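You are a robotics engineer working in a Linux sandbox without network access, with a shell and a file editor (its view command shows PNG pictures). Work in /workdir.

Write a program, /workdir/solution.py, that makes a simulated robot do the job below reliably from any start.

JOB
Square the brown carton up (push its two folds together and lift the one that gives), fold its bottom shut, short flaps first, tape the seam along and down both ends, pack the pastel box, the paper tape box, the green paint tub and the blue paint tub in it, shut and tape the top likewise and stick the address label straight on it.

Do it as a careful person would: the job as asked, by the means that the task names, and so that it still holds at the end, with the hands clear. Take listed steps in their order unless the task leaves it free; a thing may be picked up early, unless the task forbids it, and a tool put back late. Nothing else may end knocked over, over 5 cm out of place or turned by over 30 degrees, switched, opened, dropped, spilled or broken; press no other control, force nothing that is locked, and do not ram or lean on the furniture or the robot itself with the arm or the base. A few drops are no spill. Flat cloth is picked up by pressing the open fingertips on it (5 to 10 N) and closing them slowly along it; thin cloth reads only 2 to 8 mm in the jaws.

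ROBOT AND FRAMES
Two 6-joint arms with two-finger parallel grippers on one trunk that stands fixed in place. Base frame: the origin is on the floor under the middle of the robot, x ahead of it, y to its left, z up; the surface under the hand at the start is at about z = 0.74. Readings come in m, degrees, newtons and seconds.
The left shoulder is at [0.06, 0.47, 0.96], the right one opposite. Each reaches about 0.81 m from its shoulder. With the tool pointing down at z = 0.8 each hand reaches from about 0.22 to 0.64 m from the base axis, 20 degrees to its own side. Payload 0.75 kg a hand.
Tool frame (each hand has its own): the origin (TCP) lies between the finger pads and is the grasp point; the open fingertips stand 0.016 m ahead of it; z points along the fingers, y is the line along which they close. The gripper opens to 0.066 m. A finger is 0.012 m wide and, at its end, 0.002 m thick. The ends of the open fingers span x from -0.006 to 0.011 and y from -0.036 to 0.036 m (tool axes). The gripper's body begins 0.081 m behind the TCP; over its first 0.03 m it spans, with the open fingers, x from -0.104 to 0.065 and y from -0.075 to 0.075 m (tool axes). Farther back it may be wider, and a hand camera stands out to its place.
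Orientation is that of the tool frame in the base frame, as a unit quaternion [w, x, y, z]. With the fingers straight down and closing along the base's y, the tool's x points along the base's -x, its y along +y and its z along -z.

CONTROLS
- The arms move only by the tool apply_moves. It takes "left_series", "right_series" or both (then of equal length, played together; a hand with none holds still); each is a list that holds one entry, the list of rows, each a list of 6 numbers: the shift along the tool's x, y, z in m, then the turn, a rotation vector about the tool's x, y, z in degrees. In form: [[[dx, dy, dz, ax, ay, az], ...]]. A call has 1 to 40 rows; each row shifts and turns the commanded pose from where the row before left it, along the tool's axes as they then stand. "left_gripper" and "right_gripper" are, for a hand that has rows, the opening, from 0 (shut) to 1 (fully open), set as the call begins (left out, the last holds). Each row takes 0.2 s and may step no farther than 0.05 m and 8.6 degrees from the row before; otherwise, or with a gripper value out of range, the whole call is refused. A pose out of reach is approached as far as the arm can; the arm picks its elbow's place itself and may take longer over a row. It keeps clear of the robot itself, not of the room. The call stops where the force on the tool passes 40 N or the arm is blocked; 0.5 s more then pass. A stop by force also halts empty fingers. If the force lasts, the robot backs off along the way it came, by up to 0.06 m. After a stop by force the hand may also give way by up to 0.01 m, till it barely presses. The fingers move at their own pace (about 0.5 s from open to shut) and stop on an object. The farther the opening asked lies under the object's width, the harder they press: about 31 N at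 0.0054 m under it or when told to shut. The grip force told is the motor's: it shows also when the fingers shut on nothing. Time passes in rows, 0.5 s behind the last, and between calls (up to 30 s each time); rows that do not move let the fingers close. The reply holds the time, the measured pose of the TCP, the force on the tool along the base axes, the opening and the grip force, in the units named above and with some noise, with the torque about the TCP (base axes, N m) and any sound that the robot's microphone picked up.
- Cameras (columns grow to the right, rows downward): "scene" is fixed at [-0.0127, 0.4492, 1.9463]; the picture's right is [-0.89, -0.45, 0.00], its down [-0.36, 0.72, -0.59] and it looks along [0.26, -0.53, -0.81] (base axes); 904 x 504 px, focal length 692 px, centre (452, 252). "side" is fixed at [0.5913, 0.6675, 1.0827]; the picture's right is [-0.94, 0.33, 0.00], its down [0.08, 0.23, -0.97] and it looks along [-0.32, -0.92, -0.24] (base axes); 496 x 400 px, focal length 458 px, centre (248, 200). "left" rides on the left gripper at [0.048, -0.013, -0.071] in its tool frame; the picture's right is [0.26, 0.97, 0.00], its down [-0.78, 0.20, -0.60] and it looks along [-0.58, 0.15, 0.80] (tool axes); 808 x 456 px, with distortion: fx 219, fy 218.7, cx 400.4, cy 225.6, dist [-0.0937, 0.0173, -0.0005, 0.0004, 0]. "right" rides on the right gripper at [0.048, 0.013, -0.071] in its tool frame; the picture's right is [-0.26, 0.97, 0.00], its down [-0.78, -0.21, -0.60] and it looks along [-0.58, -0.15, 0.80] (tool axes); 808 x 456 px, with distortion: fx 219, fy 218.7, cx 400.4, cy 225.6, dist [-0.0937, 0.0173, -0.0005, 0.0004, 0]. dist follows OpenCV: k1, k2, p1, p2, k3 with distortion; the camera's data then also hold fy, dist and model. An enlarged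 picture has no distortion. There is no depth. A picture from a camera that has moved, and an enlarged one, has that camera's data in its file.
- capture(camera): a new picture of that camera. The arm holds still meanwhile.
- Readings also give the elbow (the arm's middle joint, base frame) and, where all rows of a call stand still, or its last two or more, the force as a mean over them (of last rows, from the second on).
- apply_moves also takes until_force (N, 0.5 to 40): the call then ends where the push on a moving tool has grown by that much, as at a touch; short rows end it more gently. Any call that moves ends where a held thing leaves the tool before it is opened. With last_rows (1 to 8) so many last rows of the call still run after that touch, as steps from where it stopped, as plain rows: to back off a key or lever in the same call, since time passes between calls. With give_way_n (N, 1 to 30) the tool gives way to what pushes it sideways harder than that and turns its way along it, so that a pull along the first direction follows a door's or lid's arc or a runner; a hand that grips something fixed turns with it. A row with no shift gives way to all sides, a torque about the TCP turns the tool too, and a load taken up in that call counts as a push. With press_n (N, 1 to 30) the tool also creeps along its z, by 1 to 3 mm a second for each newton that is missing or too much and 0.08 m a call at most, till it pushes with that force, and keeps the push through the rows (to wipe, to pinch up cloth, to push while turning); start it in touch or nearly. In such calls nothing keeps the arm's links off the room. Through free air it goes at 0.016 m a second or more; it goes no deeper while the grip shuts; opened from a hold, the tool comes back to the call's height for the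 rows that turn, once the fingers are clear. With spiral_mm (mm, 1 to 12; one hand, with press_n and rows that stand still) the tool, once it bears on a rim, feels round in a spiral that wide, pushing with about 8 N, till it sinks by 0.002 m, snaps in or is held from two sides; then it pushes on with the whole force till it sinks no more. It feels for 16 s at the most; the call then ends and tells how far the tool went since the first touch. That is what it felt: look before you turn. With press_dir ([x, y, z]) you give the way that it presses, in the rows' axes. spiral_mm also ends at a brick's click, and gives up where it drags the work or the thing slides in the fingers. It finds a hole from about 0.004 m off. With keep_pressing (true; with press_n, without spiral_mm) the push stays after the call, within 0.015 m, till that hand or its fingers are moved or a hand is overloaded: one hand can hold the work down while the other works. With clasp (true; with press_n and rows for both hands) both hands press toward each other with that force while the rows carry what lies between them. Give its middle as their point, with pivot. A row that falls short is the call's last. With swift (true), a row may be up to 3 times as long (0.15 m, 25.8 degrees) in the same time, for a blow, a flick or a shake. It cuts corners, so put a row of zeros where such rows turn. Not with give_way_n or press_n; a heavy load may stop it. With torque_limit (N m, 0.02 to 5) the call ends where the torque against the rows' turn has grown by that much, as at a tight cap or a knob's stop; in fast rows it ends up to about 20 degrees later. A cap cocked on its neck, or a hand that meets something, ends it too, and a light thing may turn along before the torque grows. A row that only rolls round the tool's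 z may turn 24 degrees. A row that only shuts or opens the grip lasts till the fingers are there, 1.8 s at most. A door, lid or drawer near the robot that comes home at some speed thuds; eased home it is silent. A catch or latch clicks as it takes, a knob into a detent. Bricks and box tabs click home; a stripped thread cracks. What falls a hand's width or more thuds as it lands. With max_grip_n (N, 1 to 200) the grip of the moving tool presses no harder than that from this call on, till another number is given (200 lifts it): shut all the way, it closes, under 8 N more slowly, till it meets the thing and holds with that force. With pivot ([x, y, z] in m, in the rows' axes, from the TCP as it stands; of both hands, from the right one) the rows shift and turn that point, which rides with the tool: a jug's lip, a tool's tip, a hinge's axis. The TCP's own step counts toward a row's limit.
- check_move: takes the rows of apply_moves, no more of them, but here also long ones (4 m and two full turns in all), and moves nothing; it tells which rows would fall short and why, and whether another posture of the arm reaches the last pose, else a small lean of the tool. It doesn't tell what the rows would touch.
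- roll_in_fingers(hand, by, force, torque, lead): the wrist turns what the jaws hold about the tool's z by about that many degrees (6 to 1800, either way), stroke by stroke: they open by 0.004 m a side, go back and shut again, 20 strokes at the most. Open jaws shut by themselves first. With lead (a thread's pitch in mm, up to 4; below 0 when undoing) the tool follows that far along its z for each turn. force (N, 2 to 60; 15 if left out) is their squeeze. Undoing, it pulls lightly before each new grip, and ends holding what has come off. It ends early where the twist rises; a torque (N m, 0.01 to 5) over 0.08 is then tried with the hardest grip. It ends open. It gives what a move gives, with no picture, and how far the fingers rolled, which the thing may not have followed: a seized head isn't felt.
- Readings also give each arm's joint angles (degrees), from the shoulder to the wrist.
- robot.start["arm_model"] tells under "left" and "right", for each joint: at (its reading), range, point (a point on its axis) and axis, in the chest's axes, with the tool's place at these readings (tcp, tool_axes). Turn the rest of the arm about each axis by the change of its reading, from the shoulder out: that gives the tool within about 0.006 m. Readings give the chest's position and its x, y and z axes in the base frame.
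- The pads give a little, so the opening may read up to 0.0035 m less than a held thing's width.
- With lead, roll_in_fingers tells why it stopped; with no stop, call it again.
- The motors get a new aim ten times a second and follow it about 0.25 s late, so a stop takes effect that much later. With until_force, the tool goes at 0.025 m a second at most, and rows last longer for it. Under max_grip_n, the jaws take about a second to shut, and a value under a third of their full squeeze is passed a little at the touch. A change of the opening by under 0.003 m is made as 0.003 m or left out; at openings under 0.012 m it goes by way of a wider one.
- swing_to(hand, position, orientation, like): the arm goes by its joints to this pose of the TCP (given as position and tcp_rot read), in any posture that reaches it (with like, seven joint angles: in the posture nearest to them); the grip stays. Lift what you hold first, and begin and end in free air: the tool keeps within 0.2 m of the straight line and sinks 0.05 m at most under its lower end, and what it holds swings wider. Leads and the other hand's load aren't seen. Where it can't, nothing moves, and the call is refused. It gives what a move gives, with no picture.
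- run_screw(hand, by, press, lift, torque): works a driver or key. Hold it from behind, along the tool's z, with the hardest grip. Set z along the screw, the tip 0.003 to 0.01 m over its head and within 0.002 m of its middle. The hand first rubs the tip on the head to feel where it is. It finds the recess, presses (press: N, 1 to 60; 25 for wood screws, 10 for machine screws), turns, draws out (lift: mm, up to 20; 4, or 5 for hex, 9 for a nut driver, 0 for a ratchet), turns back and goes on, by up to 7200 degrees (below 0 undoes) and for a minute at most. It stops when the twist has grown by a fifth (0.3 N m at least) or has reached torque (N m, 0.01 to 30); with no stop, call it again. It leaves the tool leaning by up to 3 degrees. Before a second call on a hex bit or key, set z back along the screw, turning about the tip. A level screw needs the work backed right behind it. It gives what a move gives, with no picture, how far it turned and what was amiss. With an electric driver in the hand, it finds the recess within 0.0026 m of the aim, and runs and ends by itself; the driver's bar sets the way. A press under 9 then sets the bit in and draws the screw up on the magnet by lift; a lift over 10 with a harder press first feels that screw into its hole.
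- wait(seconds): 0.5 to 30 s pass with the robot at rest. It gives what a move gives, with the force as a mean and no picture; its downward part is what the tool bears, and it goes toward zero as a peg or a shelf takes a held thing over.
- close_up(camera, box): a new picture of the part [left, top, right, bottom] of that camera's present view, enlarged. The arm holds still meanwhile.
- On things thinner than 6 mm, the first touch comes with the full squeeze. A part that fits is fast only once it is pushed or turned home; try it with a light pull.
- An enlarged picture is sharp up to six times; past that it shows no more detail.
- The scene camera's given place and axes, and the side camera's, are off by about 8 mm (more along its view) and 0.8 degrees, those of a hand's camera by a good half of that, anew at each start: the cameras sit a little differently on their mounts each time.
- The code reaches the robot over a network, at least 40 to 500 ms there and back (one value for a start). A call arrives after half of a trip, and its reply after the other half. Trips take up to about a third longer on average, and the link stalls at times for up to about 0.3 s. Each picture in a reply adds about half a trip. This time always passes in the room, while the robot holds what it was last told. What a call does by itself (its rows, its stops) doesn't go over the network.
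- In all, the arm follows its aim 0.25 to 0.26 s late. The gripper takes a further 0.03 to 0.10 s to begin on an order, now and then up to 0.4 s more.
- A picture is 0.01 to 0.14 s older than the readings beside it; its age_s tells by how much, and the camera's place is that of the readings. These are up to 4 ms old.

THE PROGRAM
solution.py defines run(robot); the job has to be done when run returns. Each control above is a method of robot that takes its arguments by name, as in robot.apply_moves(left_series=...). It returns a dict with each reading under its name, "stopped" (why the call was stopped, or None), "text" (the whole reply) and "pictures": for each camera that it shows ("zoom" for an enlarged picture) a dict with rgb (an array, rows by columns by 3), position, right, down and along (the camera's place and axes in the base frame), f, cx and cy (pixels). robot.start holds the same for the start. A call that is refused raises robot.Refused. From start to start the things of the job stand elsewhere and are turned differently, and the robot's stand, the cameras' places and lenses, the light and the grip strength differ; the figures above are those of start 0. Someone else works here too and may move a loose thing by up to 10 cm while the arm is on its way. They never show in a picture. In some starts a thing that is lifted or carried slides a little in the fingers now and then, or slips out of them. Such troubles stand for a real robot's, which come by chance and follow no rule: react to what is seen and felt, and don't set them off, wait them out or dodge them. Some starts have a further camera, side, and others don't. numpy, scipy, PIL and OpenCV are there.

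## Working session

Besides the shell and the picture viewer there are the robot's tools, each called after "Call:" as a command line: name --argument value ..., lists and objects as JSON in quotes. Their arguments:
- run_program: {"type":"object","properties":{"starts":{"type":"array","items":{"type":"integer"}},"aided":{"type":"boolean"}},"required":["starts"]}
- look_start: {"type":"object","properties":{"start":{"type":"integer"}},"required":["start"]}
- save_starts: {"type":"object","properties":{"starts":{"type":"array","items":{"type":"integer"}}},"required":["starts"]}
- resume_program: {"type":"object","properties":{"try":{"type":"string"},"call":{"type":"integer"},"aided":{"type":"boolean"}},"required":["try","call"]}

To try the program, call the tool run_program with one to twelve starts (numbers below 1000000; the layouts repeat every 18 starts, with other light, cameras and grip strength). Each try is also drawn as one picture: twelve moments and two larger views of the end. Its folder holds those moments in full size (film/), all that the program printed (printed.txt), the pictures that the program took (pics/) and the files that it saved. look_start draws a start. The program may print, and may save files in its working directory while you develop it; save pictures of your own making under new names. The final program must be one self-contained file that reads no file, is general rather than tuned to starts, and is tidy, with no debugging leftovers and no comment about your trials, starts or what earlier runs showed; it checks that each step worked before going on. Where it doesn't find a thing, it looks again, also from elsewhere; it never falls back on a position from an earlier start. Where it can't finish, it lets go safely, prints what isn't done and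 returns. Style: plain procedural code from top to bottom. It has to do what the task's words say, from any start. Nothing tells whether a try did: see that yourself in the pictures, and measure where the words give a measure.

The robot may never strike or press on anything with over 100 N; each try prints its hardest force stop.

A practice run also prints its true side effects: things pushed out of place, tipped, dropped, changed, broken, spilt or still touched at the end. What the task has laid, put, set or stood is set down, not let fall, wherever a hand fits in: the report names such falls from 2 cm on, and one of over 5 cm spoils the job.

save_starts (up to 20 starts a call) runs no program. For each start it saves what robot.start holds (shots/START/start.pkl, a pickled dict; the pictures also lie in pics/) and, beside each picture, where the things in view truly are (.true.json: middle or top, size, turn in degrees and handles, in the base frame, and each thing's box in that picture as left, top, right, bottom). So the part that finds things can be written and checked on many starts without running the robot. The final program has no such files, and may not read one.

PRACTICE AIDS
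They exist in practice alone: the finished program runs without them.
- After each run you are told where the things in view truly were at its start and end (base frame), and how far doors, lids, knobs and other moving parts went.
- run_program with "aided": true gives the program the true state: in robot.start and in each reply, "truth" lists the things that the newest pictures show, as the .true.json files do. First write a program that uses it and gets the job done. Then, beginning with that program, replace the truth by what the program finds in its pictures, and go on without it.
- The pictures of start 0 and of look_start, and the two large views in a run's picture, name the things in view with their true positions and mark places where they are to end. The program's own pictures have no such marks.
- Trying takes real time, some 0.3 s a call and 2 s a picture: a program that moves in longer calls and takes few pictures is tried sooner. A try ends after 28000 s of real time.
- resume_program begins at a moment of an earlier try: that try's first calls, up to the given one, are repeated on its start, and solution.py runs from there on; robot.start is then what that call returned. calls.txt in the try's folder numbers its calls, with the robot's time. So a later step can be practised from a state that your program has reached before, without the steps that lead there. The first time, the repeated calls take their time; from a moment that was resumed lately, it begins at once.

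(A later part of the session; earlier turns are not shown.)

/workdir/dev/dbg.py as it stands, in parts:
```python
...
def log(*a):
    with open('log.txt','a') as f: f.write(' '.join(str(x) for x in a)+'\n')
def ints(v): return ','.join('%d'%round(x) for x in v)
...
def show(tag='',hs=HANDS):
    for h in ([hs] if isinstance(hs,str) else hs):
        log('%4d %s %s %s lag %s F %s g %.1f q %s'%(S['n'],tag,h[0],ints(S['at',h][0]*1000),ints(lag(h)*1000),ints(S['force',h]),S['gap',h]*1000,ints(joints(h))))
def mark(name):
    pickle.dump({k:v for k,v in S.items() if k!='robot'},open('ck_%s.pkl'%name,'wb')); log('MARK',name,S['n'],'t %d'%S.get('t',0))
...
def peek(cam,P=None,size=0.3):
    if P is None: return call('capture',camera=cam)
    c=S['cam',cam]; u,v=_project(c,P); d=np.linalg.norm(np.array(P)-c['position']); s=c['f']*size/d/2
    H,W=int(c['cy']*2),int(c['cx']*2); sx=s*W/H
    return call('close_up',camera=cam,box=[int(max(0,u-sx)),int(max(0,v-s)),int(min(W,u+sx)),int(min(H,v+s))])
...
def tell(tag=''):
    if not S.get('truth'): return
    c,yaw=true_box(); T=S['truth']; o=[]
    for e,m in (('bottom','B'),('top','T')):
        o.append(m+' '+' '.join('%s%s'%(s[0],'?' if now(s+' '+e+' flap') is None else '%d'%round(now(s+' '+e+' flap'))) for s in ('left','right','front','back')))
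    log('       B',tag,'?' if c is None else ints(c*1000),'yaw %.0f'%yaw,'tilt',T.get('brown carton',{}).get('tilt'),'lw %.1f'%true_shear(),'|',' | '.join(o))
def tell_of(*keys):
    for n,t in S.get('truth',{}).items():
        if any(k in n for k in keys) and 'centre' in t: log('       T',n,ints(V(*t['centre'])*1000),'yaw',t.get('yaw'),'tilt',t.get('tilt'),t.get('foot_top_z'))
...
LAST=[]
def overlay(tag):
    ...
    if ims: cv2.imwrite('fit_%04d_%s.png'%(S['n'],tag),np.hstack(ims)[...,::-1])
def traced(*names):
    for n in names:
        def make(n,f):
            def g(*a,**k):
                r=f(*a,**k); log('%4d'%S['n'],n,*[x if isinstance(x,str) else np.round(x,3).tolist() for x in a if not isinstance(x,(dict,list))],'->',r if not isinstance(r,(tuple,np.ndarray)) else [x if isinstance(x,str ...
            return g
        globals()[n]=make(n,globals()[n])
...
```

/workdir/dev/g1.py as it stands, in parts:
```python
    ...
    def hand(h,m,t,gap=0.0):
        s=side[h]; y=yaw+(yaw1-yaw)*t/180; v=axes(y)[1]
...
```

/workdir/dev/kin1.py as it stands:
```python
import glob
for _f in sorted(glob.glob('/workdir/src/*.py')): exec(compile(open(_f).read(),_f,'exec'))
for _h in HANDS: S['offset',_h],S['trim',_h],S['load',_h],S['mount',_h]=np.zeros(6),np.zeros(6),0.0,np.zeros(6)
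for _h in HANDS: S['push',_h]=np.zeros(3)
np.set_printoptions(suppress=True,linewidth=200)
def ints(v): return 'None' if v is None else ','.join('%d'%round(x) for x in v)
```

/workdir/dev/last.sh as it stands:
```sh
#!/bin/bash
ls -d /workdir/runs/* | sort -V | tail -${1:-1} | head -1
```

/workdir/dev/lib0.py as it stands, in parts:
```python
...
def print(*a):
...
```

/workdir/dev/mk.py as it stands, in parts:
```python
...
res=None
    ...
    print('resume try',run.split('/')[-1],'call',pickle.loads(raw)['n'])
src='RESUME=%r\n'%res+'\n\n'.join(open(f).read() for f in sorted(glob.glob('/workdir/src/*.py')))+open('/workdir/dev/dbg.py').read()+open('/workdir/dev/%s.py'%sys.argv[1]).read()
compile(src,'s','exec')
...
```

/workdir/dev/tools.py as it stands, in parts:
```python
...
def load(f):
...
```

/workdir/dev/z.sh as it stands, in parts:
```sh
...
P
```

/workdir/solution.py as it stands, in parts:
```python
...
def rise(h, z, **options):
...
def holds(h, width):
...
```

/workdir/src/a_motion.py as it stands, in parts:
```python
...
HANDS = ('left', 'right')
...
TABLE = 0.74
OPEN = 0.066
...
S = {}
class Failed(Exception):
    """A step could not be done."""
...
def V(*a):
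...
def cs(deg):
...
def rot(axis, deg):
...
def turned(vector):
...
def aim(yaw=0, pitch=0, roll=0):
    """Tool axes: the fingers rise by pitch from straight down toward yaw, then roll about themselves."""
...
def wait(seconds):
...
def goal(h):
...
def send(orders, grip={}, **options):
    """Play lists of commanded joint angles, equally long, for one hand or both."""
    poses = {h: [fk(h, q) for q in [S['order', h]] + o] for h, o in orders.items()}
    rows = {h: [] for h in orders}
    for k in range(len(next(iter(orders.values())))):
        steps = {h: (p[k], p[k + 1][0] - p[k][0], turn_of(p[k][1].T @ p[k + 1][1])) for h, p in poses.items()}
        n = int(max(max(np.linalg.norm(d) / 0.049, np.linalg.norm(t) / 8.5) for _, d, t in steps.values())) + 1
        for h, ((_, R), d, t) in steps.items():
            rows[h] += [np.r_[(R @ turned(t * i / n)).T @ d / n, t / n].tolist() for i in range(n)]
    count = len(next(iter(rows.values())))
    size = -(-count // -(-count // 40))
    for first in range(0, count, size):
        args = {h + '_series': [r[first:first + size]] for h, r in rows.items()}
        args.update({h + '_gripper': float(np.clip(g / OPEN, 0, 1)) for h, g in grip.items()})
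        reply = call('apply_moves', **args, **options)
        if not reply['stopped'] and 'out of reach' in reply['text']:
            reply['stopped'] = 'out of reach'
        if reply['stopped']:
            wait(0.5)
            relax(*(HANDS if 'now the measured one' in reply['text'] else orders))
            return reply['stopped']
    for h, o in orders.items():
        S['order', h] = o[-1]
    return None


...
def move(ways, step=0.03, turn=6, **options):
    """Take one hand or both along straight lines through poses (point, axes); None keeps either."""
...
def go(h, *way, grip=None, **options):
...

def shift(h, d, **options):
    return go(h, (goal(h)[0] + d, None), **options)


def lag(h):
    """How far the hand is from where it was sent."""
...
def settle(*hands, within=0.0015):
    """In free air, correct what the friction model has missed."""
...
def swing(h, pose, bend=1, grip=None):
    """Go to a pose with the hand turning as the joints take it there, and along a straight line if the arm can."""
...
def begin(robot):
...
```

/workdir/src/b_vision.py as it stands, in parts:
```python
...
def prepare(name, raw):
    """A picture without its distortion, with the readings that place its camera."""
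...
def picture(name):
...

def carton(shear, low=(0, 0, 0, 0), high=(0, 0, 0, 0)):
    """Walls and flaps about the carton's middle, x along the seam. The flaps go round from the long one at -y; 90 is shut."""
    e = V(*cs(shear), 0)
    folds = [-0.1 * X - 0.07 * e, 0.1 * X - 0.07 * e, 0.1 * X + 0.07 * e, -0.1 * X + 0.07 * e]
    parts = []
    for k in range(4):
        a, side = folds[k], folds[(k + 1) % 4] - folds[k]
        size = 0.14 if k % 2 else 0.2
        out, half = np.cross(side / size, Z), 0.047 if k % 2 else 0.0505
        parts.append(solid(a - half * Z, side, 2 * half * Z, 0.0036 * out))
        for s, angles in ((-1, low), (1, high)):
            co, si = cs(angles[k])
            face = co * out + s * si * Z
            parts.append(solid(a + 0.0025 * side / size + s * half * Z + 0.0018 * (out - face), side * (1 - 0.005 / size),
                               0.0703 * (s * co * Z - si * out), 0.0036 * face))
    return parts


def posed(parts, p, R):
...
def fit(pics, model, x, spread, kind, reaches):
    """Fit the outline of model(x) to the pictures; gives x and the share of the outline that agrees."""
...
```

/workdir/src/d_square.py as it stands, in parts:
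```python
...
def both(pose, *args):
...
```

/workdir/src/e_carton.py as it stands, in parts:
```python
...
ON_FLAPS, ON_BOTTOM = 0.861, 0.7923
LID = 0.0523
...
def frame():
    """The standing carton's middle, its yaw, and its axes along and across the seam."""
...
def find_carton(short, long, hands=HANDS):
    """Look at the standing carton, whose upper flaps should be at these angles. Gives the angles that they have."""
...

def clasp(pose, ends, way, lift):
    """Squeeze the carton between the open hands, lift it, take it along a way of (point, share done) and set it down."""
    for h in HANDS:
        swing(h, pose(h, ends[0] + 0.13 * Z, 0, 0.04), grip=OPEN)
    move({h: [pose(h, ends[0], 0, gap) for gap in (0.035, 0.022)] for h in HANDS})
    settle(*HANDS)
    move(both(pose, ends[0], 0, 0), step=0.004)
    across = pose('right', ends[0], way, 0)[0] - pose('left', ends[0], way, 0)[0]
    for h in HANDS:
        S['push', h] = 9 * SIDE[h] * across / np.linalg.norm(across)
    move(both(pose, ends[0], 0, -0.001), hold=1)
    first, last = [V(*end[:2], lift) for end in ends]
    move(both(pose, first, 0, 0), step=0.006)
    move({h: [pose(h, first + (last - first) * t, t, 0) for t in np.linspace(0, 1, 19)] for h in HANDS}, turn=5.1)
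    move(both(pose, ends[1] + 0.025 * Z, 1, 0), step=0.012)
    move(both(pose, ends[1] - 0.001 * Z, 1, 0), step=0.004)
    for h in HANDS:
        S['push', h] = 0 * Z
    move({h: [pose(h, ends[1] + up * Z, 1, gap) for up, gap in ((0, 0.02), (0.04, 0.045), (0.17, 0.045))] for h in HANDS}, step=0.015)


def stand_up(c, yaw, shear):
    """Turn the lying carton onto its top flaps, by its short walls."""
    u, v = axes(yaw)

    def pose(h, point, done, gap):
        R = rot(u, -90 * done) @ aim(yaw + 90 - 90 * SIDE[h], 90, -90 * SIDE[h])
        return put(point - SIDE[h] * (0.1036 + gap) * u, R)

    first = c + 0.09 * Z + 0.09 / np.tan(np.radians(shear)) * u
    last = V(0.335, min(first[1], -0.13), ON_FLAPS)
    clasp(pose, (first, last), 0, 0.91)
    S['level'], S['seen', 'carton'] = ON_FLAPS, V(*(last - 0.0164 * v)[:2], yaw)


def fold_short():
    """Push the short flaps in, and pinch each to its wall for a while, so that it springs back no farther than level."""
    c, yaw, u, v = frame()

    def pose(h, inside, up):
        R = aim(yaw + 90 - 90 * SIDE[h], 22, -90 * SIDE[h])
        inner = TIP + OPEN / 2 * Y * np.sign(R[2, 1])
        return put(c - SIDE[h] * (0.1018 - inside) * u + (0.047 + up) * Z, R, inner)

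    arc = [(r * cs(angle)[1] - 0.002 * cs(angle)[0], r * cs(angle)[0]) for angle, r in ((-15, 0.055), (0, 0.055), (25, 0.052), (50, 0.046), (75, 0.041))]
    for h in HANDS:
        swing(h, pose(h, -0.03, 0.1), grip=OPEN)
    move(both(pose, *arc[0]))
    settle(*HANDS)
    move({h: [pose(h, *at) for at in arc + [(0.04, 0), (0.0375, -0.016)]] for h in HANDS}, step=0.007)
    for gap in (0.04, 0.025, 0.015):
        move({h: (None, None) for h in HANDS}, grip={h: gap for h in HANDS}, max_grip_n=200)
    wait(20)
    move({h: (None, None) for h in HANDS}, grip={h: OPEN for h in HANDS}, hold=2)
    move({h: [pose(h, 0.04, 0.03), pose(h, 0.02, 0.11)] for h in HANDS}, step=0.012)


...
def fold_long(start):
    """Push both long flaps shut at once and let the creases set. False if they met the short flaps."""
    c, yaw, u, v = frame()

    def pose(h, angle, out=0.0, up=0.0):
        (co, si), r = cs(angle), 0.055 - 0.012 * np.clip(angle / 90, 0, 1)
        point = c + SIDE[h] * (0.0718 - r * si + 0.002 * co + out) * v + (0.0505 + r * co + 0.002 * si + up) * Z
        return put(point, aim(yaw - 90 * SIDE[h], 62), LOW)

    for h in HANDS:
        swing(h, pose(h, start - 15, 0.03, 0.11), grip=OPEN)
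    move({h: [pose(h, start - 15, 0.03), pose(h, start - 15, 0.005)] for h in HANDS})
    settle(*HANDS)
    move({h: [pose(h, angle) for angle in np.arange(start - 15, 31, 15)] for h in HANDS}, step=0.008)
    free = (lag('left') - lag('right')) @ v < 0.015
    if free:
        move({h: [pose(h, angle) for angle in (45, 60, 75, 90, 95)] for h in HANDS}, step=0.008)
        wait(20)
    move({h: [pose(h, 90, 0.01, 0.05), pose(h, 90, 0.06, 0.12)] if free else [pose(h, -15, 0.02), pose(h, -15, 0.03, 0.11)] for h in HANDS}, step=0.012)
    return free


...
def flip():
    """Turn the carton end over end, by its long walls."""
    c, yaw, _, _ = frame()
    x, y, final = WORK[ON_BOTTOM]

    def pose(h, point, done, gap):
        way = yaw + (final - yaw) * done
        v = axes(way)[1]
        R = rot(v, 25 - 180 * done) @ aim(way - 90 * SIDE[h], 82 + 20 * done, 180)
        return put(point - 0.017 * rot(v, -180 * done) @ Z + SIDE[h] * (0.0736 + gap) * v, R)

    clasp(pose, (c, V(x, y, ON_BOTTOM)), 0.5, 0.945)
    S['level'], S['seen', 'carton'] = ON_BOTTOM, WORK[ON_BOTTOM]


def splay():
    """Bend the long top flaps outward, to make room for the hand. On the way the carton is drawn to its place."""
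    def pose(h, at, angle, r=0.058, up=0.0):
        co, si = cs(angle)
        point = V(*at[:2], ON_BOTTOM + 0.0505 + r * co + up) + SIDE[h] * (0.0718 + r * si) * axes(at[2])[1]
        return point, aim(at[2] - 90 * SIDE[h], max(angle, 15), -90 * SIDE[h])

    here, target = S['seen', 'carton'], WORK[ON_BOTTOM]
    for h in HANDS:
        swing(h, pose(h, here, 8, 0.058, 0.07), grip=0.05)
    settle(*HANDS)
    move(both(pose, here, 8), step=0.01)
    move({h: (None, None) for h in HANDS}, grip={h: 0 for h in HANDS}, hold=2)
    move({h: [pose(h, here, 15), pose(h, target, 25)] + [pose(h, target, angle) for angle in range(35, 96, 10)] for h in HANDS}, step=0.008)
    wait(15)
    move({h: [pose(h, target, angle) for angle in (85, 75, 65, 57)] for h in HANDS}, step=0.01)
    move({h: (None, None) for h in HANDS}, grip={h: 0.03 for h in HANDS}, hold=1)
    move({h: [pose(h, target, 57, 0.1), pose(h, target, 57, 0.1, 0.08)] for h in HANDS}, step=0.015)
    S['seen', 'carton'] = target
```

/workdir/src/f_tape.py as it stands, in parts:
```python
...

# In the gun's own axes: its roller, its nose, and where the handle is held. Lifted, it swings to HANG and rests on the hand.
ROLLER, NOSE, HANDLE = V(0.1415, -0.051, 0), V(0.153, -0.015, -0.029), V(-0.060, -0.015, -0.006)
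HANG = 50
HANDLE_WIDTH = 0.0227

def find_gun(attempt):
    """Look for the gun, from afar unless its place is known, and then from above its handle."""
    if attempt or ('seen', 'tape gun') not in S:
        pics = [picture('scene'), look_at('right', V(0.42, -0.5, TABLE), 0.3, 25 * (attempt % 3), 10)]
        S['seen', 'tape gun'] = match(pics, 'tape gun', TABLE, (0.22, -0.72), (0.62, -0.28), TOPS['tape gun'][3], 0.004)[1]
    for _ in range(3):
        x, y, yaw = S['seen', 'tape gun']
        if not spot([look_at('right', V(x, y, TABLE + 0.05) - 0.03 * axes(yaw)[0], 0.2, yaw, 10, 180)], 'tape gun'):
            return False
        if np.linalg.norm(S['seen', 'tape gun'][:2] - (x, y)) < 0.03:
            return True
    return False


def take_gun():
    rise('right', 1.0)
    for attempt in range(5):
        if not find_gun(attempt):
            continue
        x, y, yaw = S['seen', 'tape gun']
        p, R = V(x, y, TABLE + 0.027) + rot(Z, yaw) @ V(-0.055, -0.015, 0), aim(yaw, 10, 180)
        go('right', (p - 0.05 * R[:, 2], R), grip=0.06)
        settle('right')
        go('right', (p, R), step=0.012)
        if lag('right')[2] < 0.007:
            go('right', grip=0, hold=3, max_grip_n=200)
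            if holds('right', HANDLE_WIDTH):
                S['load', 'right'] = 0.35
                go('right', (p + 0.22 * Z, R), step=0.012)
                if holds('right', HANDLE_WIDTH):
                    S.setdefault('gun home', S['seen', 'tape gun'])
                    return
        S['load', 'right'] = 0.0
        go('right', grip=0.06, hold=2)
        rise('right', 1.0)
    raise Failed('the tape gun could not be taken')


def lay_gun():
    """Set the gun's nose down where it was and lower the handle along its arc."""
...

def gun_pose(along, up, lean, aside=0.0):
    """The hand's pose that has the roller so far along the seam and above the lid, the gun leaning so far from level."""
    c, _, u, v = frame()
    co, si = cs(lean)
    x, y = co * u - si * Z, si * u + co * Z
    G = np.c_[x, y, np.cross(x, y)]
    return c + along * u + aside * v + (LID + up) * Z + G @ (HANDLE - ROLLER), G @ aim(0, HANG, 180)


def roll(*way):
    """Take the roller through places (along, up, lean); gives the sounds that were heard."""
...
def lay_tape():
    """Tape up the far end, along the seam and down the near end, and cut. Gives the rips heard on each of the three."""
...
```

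View /workdir/pics/a.png

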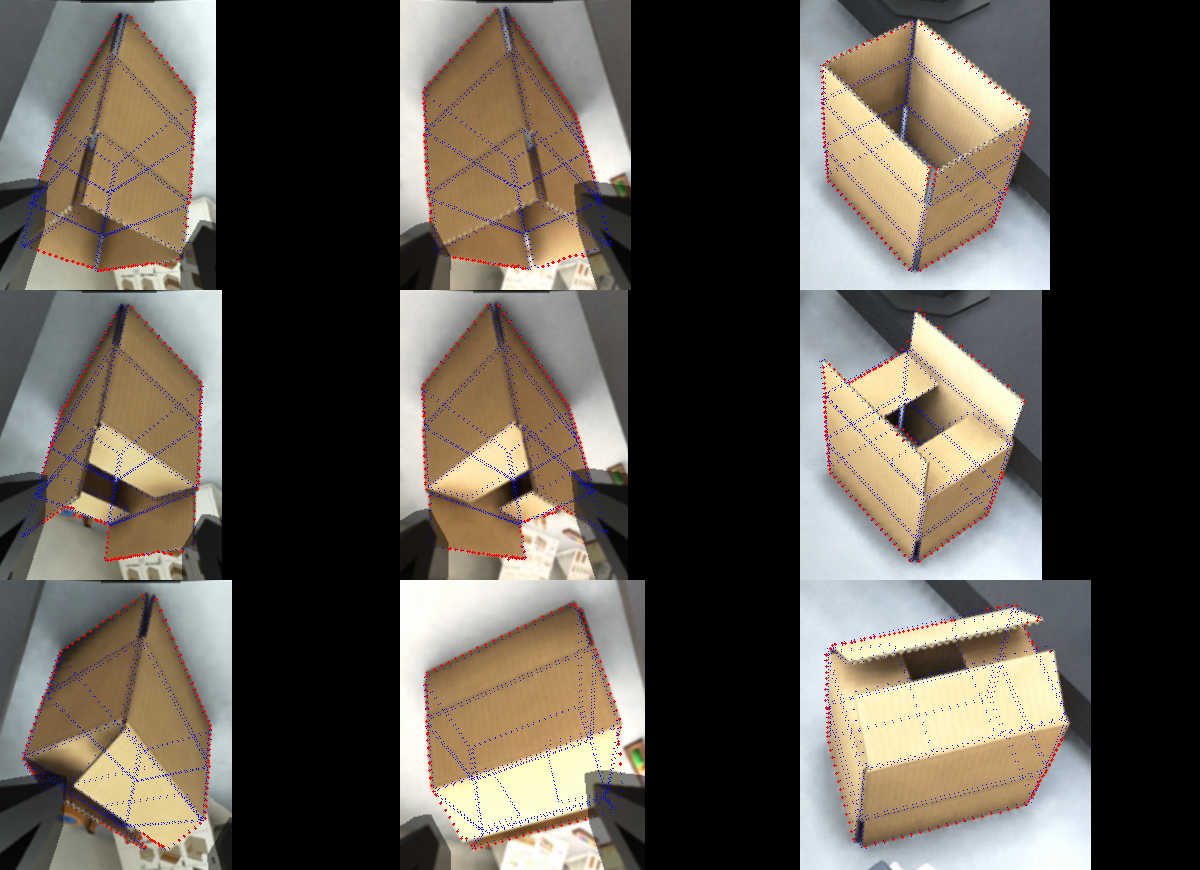

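```bash
cd /workdir && python3 - <<'E'
p='src/a_motion.py'; s=open(p).read()
s=s.replace("rows[h] += [np.r_[(R @ turned(t * i / n)).T @ d / n, t / n].tolist() for i in range(n)]","rows[h] += [np.r_[(R @ turned(t * i / n)).T @ d / n, t / n].round(9).tolist() for i in range(n)]")
s=s.replace('''def shift(h, d, **options):''','''def set_jaws(gap, hands=HANDS, **options):
    move({h: (None, None) for h in hands}, grip={h: gap for h in hands}, hold=2, **options)


def shift(h, d, **options):''')
open(p,'w').write(s)
p='src/e_carton.py'; s=open(p).read()
a=s.index('def clasp'); b=s.index('def stand_up')
s=s[:a]+'''def clasp(pose, start, end, lift):
    """Squeeze the carton between the open hands, lift it, turn it and set it down: pose(hand, point, share done, gap)."""
    inward = lambda h, done: pose(h, start, done, 0)[0] - pose(h, start, done, 1)[0]
    for h in HANDS:
        swing(h, pose(h, start + 0.13 * Z, 0, 0.04), grip=OPEN)
    move({h: [pose(h, start, 0, gap) for gap in (0.035, 0.022)] for h in HANDS})
    settle(*HANDS)
    gap = 0.003
    move(both(pose, start, 0, gap), step=0.004)
    for force in (4, 6, 8):
        for h in HANDS:
            S['push', h] = force * inward(h, 0.5)
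        move(both(pose, start, 0, gap), hold=1)
        gap -= np.mean([lag(h) @ inward(h, 0) for h in HANDS])
    first, last = V(*start[:2], lift), V(*end[:2], lift)
    move(both(pose, first, 0, gap), step=0.006)
    move({h: [pose(h, first + (last - first) * t, t, gap) for t in np.linspace(0, 1, 19)] for h in HANDS}, turn=5.1)
    move(both(pose, end + 0.025 * Z, 1, gap), step=0.012)
    move(both(pose, end - 0.001 * Z, 1, gap), step=0.004)
    for h in HANDS:
        S['push', h] = 0 * Z
    move({h: [pose(h, end + up * Z, 1, gap) for up, gap in ((0, 0.02), (0.04, 0.045), (0.17, 0.045))] for h in HANDS}, step=0.015)


'''+s[b:]
s=s.replace("clasp(pose, (first, last), 0, 0.91)","clasp(pose, first, last, 0.91)").replace("clasp(pose, (c, V(x, y, ON_BOTTOM)), 0.5, 0.945)","clasp(pose, c, V(x, y, ON_BOTTOM), 0.945)")
s=s.replace("""        move({h: (None, None) for h in HANDS}, grip={h: gap for h in HANDS}, max_grip_n=200)""","""        set_jaws(gap, max_grip_n=200)""")
s=s.replace("""    move({h: (None, None) for h in HANDS}, grip={h: OPEN for h in HANDS}, hold=2)""","""    set_jaws(OPEN)""")
s=s.replace("""    move({h: (None, None) for h in HANDS}, grip={h: 0 for h in HANDS}, hold=2)""","""    set_jaws(0)""")
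s=s.replace("""    move({h: (None, None) for h in HANDS}, grip={h: 0.03 for h in HANDS}, hold=1)""","""    set_jaws(0.03)""")
s=s.replace("""        move({h: [pose(h, angle) for angle in (45, 60, 75, 90, 95)] for h in HANDS}, step=0.008)
        wait(20)
""","""        move({h: [pose(h, angle) for angle in (45, 60, 75, 90)] for h in HANDS}, step=0.008)
        S['push', 'left'] = S['push', 'right'] = -8 * Z
        move(both(pose, 90))
        wait(20)
        S['push', 'left'] = S['push', 'right'] = 0 * Z
""")
open(p,'w').write(s)
E
cat >> dev/dbg.py <<'E'
def inhand():
    p,Rt=S['at','right']; t=S['truth'].get('blue tape gun')
    if t: log('       gun in tool',ints(Rt.T@(V(*t['centre'])-p)*1000),'tilt',t['tilt'],t['foot_top_z'])
def after(name,f):
    g=globals()[name]
    def w(*a,**k):
        r=g(*a,**k); f(r,*a); return r
    globals()[name]=w
E
cat > dev/q2.py <<'E'
traced('find_gun','find_carton','lay_tape','touch_wall')
after('roll',lambda r,*W:show('to %d %d %d'%(W[-1][0]*1000,W[-1][1]*1000,W[-1][2]),'right'))
after('hold_lid',lambda r,*W:(show('hold','left'),tell(),inhand()))
@guarded
def run(robot):
    begin(robot)
    take_gun(); show('gun','right'); tell_of('gun'); inhand(); mark('a')
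    find_carton(95,52,('left',)); overlay('one'); tell()
    lay_tape(); tell(); inhand(); mark('b')
    lay_gun(); tell_of('gun'); find_carton(90,90); overlay('taped'); tell(); peek('scene',frame()[0],0.25); mark('c')
E
python3 dev/mk.py q2 077_start11 d
```

```text
resume try 077_start11 call 271
```

Call:
resume_program --try "077_start11" --call 271 --aided true

```text
start 11: the program ran to its end; ended at 693 s after 13 calls; force stops 1, the hardest at 40 N; side effects: kit gun is still touched; kit paint green is still touched; kit paint blue is still touched; kit pastels is still touched; kit tapes is still touched; picture: runs/078_start11/film.png
truly, at the start (base frame, m): brown carton middle [0.453, -0.225, 0.742], turned -94.0 degrees; pastel box middle [0.289, -0.065, 0.75], turned 9.0 degrees; brown carton inside top [0.409, -0.222, 0.813], turned -94.0 degrees; paper tape box middle [0.395, 0.02, 0.755], turned 105.0 degrees; green paint tub middle [0.228, -0.177, 0.76], turned 74.0 degrees; blue paint tub middle [0.276, 0.027, 0.76], turned -175.0 degrees; address label middle [0.473, 0.043, 0.815], turned -87.0 degrees; brown carton back wall middle [0.443, -0.365, 0.751], turned to 178.0 degrees (shut 90.0, open 0.0); brown carton back bottom flap middle [0.357, -0.359, 0.751], turned to 0.0 degrees (shut 90.0, open 0.0); brown carton back top flap middle [0.529, -0.371, 0.751], turned to 0.0 degrees (shut 90.0, open 0.0); brown carton left wall middle [0.455, -0.195, 0.748], turned to 2.0 degrees (shut 90.0, open 0.0); brown carton front bottom flap middle [0.367, -0.219, 0.742], turned to 0.0 degrees (shut 90.0, open 0.0); brown carton left bottom flap middle [0.373, -0.189, 0.748], turned to 0.0 degrees (shut 90.0, open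 0.0); brown carton front top flap middle [0.539, -0.231, 0.742], turned to 0.0 degrees (shut 90.0, open 0.0); brown carton left top flap middle [0.537, -0.201, 0.748], turned to 0.0 degrees (shut 90.0, open 0.0); green brush pen cap middle [0.217, 0.19, 0.768], turned -90.0 degrees
truly, at the end (base frame, m): brown carton middle [0.309, -0.165, 0.861], turned -18.0 degrees; pastel box middle [0.019, 0.041, 0.843], turned 90.0 degrees; brown carton inside top [0.331, -0.097, 0.906], turned -18.0 degrees; paper tape box middle [0.099, 0.039, 0.848], turned 90.0 degrees; green paint tub middle [0.019, -0.064, 0.853], turned 156.0 degrees; blue paint tub middle [0.098, -0.072, 0.853], turned 158.0 degrees; address label middle [0.473, 0.043, 0.815], turned -87.0 degrees; blue tape gun middle [0.376, -0.602, 0.986], turned 11.0 degrees; brown carton back bottom flap middle [0.352, -0.057, 0.935], turned to 49.3 degrees (shut 90.0, open 0.0); brown carton left bottom flap middle [0.271, -0.079, 0.904], turned to 97.5 degrees (shut 90.0, open 0.0); brown carton left wall middle [0.238, -0.066, 0.861], turned to 87.2 degrees (shut 90.0, open 0.0); brown carton back wall middle [0.36, -0.031, 0.861], turned to 92.8 degrees (shut 90.0, open 0.0); brown carton front bottom flap middle [0.317, -0.14, 0.935], turned to 49.5 degrees (shut 90.0, open 0.0); brown carton right bottom flap middle [0.398, -0.118, 0.907], turned to 92.3 degrees (shut 90.0, open 0.0); green brush pen cap middle [0.217, 0.19, 0.768], turned -90.0 degrees; brown carton left top flap middle [0.238, -0.066, 0.779], turned to 0.0 degrees (shut 90.0, open 0.0)
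truly, parts that move: brown carton back wall turns from 90 (shut) to 0 (open) degrees: 178 at the start, 90 to 178 on the way, 92.8 at the end; brown carton back bottom flap turns from 90 (shut) to 0 (open) degrees: 0 at the start, -1.5 to 84.6 on the way, 49.3 at the end; brown carton back top flap turns from 90 (shut) to 0 (open) degrees: 0 at the start, 0 to 1.6 on the way, 1.2 at the end; brown carton left wall turns from 90 (shut) to 0 (open) degrees: 2 at the start, 2 to 90 on the way, 87.2 at the end; brown carton front bottom flap turns from 90 (shut) to 0 (open) degrees: 0 at the start, -1.3 to 84.7 on the way, 49.5 at the end; brown carton left bottom flap turns from 90 (shut) to 0 (open) degrees: 0 at the start, 0 to 160.4 on the way, 97.5 at the end; brown carton front top flap turns from 90 (shut) to 0 (open) degrees: 0 at the start, -0.3 to 1.3 on the way, -0.2 at the end; brown carton left top flap turns from 90 (shut) to 0 (open) degrees: 0 at the start, 0 to 0 on the way, 0 at the end
```

```bash
cd /workdir && cut -c1-140 $(dev/last.sh)/log.txt
```

```text
 274   match tape gun 0.53 366,-610,5 err -12,-7,-5
 276   match tape gun 0.66 372,-610,10 err -6,-7,0
 276 find_gun 0 -> True
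 281 gun r 319,-634,986 lag -1,0,-1 F -3,4,-9 g 21.7 q -37,-12,118,8,67,130
       T blue tape gun 376,-602,986 yaw 11.0 tilt 3 [0.949, 1.022]
       gun in tool 61,-22,10 tilt 3 [0.949, 1.022]
MARK a 281 t 691
 284   fit 0.65 337,-105 -19.2 88.1 52.5 95.0 53.4 94.1
unc(a, 'round', decimals=decimals, out=out)
    return _wrapit(obj, method, *args, **kwds)
    result = getattr(arr, method)(*args, **kwds)
numpy._core._exceptions._UFuncNoLoopError: ufunc 'multiply' did not contain a loop with signature matching types (dtype('<U4'), dtype('float

END call 284 t 692
```

```bash
cd /workdir && ls runs/050*/pics | tr '\n' ' '; cp $(ls runs/050*/pics/*right.png | tail -1) pics/a.png; cat > dev/q2.py <<'E'
@guarded
def run(robot):
    begin(robot); peek('right'); inhand()
    p,R=goal('right')
    for F in (25,20,16,12,9):
        go('right',grip=0,hold=8,max_grip_n=F); log(F); inhand(); show('','right'); peek('right')
E
python3 - <<'E'
p='/workdir/dev/dbg.py'; s=open(p).read()
s=s.replace("for x in a if not isinstance(x,(dict,list))]","for x in a if not isinstance(x,(dict,list,tuple))]")
open(p,'w').write(s)
E
python3 dev/mk.py q2 078_start11 a
```

```text
174_scene.json 174_scene.png 203_scene.json 203_scene.png 204_left.json 204_left.png 210_scene.json 210_scene.png 211_right.json 211_right.png resume try 078_start11 call 281
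```

View /workdir/pics/a.png

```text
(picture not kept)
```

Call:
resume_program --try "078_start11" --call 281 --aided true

```text
start 11: the program ran to its end; ended at 708 s after 11 calls; force stops 0; side effects: kit gun is still touched; kit paint green is still touched; kit paint blue is still touched; kit pastels is still touched; kit tapes is still touched; picture: runs/079_start11/film.png
truly, at the start (base frame, m): brown carton middle [0.453, -0.225, 0.742], turned -94.0 degrees; pastel box middle [0.289, -0.065, 0.75], turned 9.0 degrees; brown carton inside top [0.409, -0.222, 0.813], turned -94.0 degrees; paper tape box middle [0.395, 0.02, 0.755], turned 105.0 degrees; green paint tub middle [0.228, -0.177, 0.76], turned 74.0 degrees; blue paint tub middle [0.276, 0.027, 0.76], turned -175.0 degrees; address label middle [0.473, 0.043, 0.815], turned -87.0 degrees; brown carton back wall middle [0.443, -0.365, 0.751], turned to 178.0 degrees (shut 90.0, open 0.0); brown carton back bottom flap middle [0.357, -0.359, 0.751], turned to 0.0 degrees (shut 90.0, open 0.0); brown carton back top flap middle [0.529, -0.371, 0.751], turned to 0.0 degrees (shut 90.0, open 0.0); brown carton left wall middle [0.455, -0.195, 0.748], turned to 2.0 degrees (shut 90.0, open 0.0); brown carton front bottom flap middle [0.367, -0.219, 0.742], turned to 0.0 degrees (shut 90.0, open 0.0); brown carton left bottom flap middle [0.373, -0.189, 0.748], turned to 0.0 degrees (shut 90.0, open 0.0); brown carton front top flap middle [0.539, -0.231, 0.742], turned to 0.0 degrees (shut 90.0, open 0.0); brown carton left top flap middle [0.537, -0.201, 0.748], turned to 0.0 degrees (shut 90.0, open 0.0); green brush pen cap middle [0.217, 0.19, 0.768], turned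 -90.0 degrees
truly, at the end (base frame, m): brown carton middle [0.309, -0.165, 0.861], turned -18.0 degrees; pastel box middle [0.019, 0.041, 0.843], turned 90.0 degrees; brown carton inside top [0.331, -0.097, 0.906], turned -18.0 degrees; paper tape box middle [0.099, 0.039, 0.848], turned 90.0 degrees; green paint tub middle [0.019, -0.064, 0.853], turned 156.0 degrees; blue paint tub middle [0.098, -0.072, 0.853], turned 158.0 degrees; address label middle [0.473, 0.043, 0.815], turned -87.0 degrees; blue tape gun middle [0.372, -0.603, 0.954], turned 11.0 degrees; brown carton back bottom flap middle [0.352, -0.057, 0.935], turned to 49.3 degrees (shut 90.0, open 0.0); brown carton left bottom flap middle [0.271, -0.079, 0.904], turned to 97.5 degrees (shut 90.0, open 0.0); brown carton left wall middle [0.238, -0.066, 0.861], turned to 87.2 degrees (shut 90.0, open 0.0); brown carton back wall middle [0.36, -0.031, 0.861], turned to 92.8 degrees (shut 90.0, open 0.0); brown carton front bottom flap middle [0.317, -0.14, 0.935], turned to 49.5 degrees (shut 90.0, open 0.0); brown carton right bottom flap middle [0.398, -0.118, 0.907], turned to 92.3 degrees (shut 90.0, open 0.0); green brush pen cap middle [0.217, 0.19, 0.768], turned -90.0 degrees; brown carton left top flap middle [0.238, -0.066, 0.779], turned to 0.0 degrees (shut 90.0, open 0.0)
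truly, parts that move: brown carton back wall turns from 90 (shut) to 0 (open) degrees: 178 at the start, 92.8 to 178 on the way, 92.8 at the end; brown carton back bottom flap turns from 90 (shut) to 0 (open) degrees: 0 at the start, 0 to 49.3 on the way, 49.3 at the end; brown carton back top flap turns from 90 (shut) to 0 (open) degrees: 0 at the start, 0 to 0 on the way, 0 at the end; brown carton left wall turns from 90 (shut) to 0 (open) degrees: 2 at the start, 2 to 87.2 on the way, 87.2 at the end; brown carton front bottom flap turns from 90 (shut) to 0 (open) degrees: 0 at the start, 0 to 49.5 on the way, 49.5 at the end; brown carton left bottom flap turns from 90 (shut) to 0 (open) degrees: 0 at the start, 0 to 97.5 on the way, 97.5 at the end; brown carton front top flap turns from 90 (shut) to 0 (open) degrees: 0 at the start, -0.2 to 0 on the way, -0.2 at the end; brown carton left top flap turns from 90 (shut) to 0 (open) degrees: 0 at the start, 0 to 0 on the way, 0 at the end
```

```bash
cd /workdir && cut -c1-140 $(dev/last.sh)/log.txt; dev/z.sh 6 3 right
```

```text
       gun in tool 61,-22,10 tilt 3 [0.949, 1.022]
25
       gun in tool 62,-22,11 tilt 3 [0.949, 1.023]
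 283  r 319,-634,986 lag -1,0,-1 F -2,3,-8 g 21.7 q -37,-12,118,8,67,130
20
       gun in tool 51,-21,43 tilt 41 [0.83, 1.076]
 285  r 319,-634,986 lag -1,0,-1 F 3,-2,-3 g 21.7 q -37,-12,118,8,67,130
16
       gun in tool 51,-22,43 tilt 41 [0.83, 1.076]
 287  r 319,-635,986 lag -1,0,-1 F -1,0,-6 g 21.7 q -37,-12,118,8,67,130
12
       gun in tool 50,-22,43 tilt 41 [0.83, 1.077]
 289  r 319,-635,987 lag -1,0,0 F -1,2,-7 g 22.0 q -37,-12,118,8,67,130
9
       gun in tool 51,-22,43 tilt 41 [0.83, 1.077]
 291  r 319,-635,987 lag -1,-1,0 F -2,1,-7 g 22.0 q -37,-12,118,8,67,130
END call 292 t 707
```

View /workdir/pics/a.png

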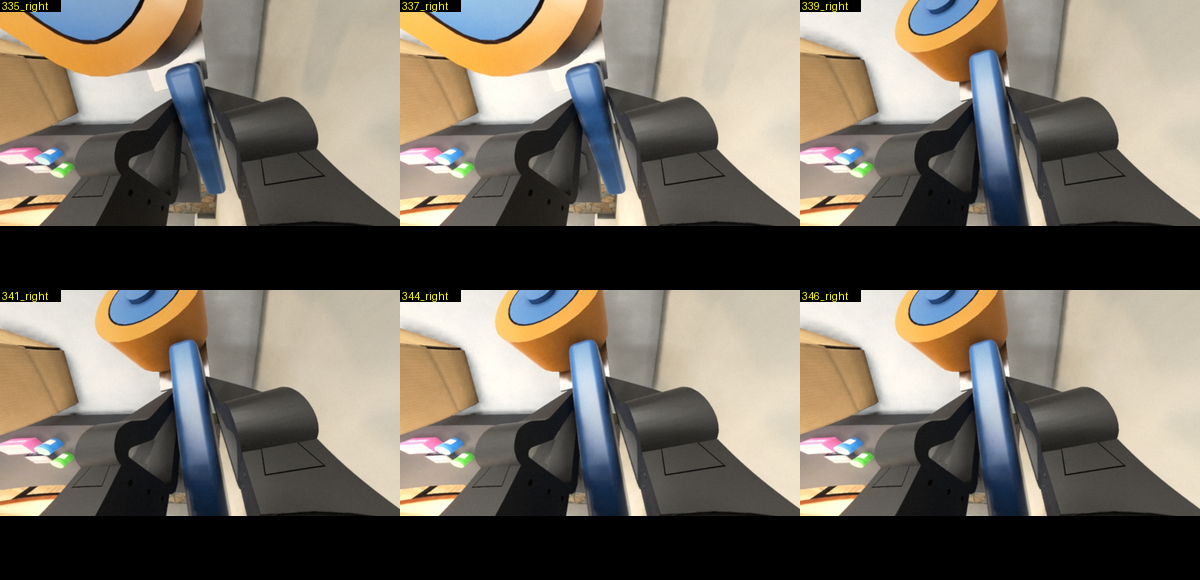

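```bash
cd /workdir && cat dev/data.py | head -30; python3 - <<'E'
p='src/b_vision.py'; s=open(p).read()
s=s.replace('''def carton(shear,''','''def drum(middle, radius, half):
    """The same for an upright cylinder."""
    ring = np.array([V(*cs(angle), 0) for angle in range(0, 360, 5)])
    rims = np.vstack([middle + radius * ring + z * Z for z in (-half, half)])
    sides = np.vstack([middle + radius * ring[::2] + z * Z for z in np.linspace(-half, half, 7)[1:-1]])
    return np.vstack([rims, sides]), np.vstack([np.cross(Z, ring)] * 2 + [np.tile(Z, (len(sides), 1))]), rims


def carton(shear,''')
open(p,'w').write(s)
E
cat > dev/t20.py <<'E'
exec(open('/workdir/dev/kin1.py').read())
import pickle,json
from PIL import Image
S.update(pickle.load(open('runs/078_start11/ck_a.pkl','rb')))
def raw(f):
    d=json.load(open(f[:-4]+'.json')); d['rgb']=np.array(Image.open(f).convert('RGB')); return d
src=open('dev/dbg.py').read(); exec(src[src.index('LAST=[]'):src.index('def traced')])
p,R=S['at','right']
for n in (335,339,346):
    pic=prepare('right',raw('runs/079_start11/pics/%d_right.png'%n))
    def model(x):
        G=R@aim(0,x[2],180).T
        return posed([drum(V(0.037,0.010+x[5],x[6]),0.053+x[3],0.024+x[4])],p-G@V(x[0],-0.015,x[1]),G)
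    for sp in (1e-6,0.003):
        x,share=fit([pic],model,[-0.06,-0.006,50 if n>335 else 12,0,0,0,0],[0.006,0.004,5,sp,sp,sp,sp],'tan',(30,18,10,5,3))
        print(n,(x*V(1000,1000,1,1000,1000,1000,1000)).round(1),round(share,2))
    LAST[:]=[[pic],model(x),'tan']; S['n']=n; overlay('g')
E
python3 dev/t20.py; python3 -c "
from PIL import Image
import glob
fs=sorted(glob.glob('fit_*.png')); M=Image.new('RGB',(400*len(fs),290))
for k,f in enumerate(fs): M.paste(Image.open(f),(400*k,0))
M.save('pics/a.png')"; rm fit_*.png
```

```text
import sys,pickle,json; sys.path.insert(0,'/workdir/dev')
from kin1 import *
from PIL import Image
def load_views(run):
    D,T=pickle.load(open(run+'/views.pkl','rb')); fs=sorted(f for f in glob.glob(run+'/pics/*.png') if '/000_' not in f)
    for k in [k for k in S if k[0] in('mount','white')]: del S[k]
    for h in HANDS: S['offset',h]=np.zeros(6)
    P=[]
    for d,f in zip(D,fs):
        if d['h'] in HANDS: S['read',d['h']]=d['read']; S['gap',d['h']]=0.066
        p=prepare(d['h'],dict(d['pic'],rgb=np.array(Image.open(f).convert('RGB')))); p['tag']=d['tag']; P.append(p)
    return P,T
def flat_view(pic,low,high,z,cell):
    uv=project(pic,grid(low,high,z,cell)).astype(np.float32)
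    return np.clip(cv2.remap(pic['rgb']/S.get(('white',pic['name']),1),uv[...,0],uv[...,1],cv2.INTER_CUBIC),0,255).astype(np.uint8)[::-1]
335 [-55.   -2.4  11.3  -0.   -0.    0.   -0. ] 0.42
335 [-54.3  -5.   12.6  -0.2  -0.9   0.4  -0.5] 0.38
339 [-57.2 -10.5  51.   -0.   -0.    0.    0. ] 0.54
339 [-59.6  -7.8  50.7   0.4   0.1   1.8   0.8] 0.77
346 [-57.3 -12.8  52.   -0.   -0.    0.    0. ] 0.51
346 [-59.6  -9.   51.1   0.5   0.1   1.7   0.9] 0.69
```

View /workdir/pics/a.png

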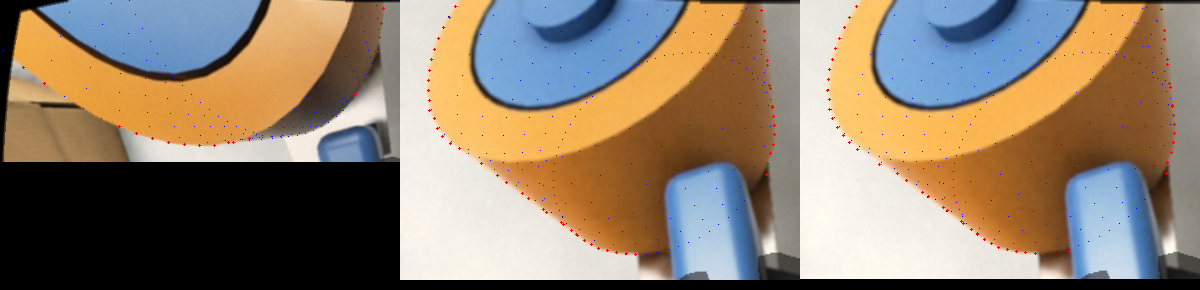

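```bash
cd /workdir && python3 - <<'E'
p='src/f_tape.py'; s=open(p).read()
s=s.replace('''# In the gun's own axes: its roller, its nose, and where the handle is held. Lifted, it swings to HANG and rests on the hand.
ROLLER, NOSE, HANDLE = V(0.1415, -0.051, 0), V(0.153, -0.015, -0.029), V(-0.060, -0.015, -0.006)
HANG = 50
''','''# In the gun's own axes: its roller, its nose, the middle of its roll, and where the handle is taken.
ROLLER, NOSE, ROLL, HANDLE = V(0.1415, -0.051, 0), V(0.153, -0.015, -0.029), V(0.037, 0.010, 0), V(-0.055, -0.015, -0.002)
''')
a=s.index('def take_gun'); b=s.index('def gun_pose')
s=s[:a]+'''def see_hang():
    """Where the fingers hold the gun and how far it has swung in them, from the outline of its roll. False if it isn't there."""
    pic, (p, R) = picture('right'), S['at', 'right']

    def model(x):
        G = R @ aim(0, x[3], 180).T
        return posed([drum(ROLL, 0.053, 0.024)], p - G @ x[:3], G)

    x, share = fit([pic], model, [-0.06, -0.015, -0.007, 50], [0.008, 0.003, 0.003, 4], 'tan', (40, 30, 18, 10, 5, 3))
    S['hang'] = V(x[0], HANDLE[1], x[2]), x[3]
    return share > 0.35 and abs(x[3] - 50) < 10 and abs(x[0] + 0.06) < 0.015


def take_gun():
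    """Lift the gun with a light grip, so that it swings till its handle rests against the hand, and then hold it fast."""
    rise('right', 1.0)
    for attempt in range(5):
        if not find_gun(attempt):
            continue
        x, y, yaw = S.setdefault('gun home', S['seen', 'tape gun']) * 0 + S['seen', 'tape gun']
        p, R = V(x, y, TABLE + 0.029) + rot(Z, yaw) @ HANDLE, aim(yaw, 10, 180)
        go('right', (p - 0.05 * R[:, 2], R), grip=0.06)
        settle('right')
        go('right', (p, R), step=0.012)
        if lag('right')[2] < 0.007:
            go('right', grip=0, hold=5, max_grip_n=12)
        if holds('right', HANDLE_WIDTH):
            S['load', 'right'], S['hang'] = 0.35, (HANDLE, 50)
            go('right', *gun_arc(S['seen', 'tape gun'])[::-1], (p + 0.2 * Z, R), step=0.012)
            set_jaws(0, ['right'], max_grip_n=200)
            if holds('right', HANDLE_WIDTH) and see_hang():
                return
            lay_gun()
        go('right', grip=0.06, hold=2)
        rise('right', 1.0)
    raise Failed('the tape gun could not be taken')


def gun_arc(at):
    """The hand's way down to the table when the gun's nose rests on it."""
    G, arm = rot(Z, at[2]), V(S['hang'][0][0], *HANDLE[1:]) - NOSE
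    return [(V(*at[:2], TABLE + 0.029) + G @ (NOSE + rot(Y, angle) @ arm), aim(at[2], 10, 180)) for angle in range(40, -1, -8)]


def lay_gun():
    arc = gun_arc(S['gun home'])
    p, R = arc[0]
    swing('right', (p + 0.08 * Z, R))
    go('right', (p + 0.01 * Z, R), step=0.015)
    go('right', *arc, step=0.012, max_grip_n=15)
    S['load', 'right'], S['seen', 'tape gun'] = 0.0, S['gun home']
    go('right', grip=0.06, hold=2)
    shift('right', -0.1 * R[:, 2])


'''+s[b:]
s=s.replace("""        x, y, yaw = S.setdefault('gun home', S['seen', 'tape gun']) * 0 + S['seen', 'tape gun']
""","""        x, y, yaw = S['seen', 'tape gun']
        S.setdefault('gun home', V(x, y, yaw))
""")
s=s.replace("""    G = np.c_[x, y, np.cross(x, y)]
    return c + along * u + aside * v + (LID + up) * Z + G @ (HANDLE - ROLLER), G @ aim(0, HANG, 180)""","""    G, (held, swung) = np.c_[x, y, np.cross(x, y)], S['hang']
    return c + along * u + aside * v + (LID + up) * Z + G @ (held - ROLLER), G @ aim(0, swung, 180)""")
open(p,'w').write(s)
E
cat > dev/q2.py <<'E'
traced('find_gun','find_carton','lay_tape','touch_wall','see_hang')
after('roll',lambda r,*W:show('to %d %d %d'%(W[-1][0]*1000,W[-1][1]*1000,W[-1][2]),'right'))
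after('hold_lid',lambda r,*W:(show('hold','left'),tell(),inhand()))
@guarded
def run(robot):
    begin(robot)
    take_gun(); show('gun','right'); tell_of('gun'); inhand(); mark('a')
    find_carton(95,52,('left',)); overlay('one'); tell()
    lay_tape(); tell(); inhand(); mark('b')
    lay_gun(); tell_of('gun'); find_carton(90,90); overlay('taped'); tell(); peek('scene',frame()[0],0.25); mark('c')
E
python3 dev/mk.py q2 077_start11 d
```

```text
resume try 077_start11 call 271
```

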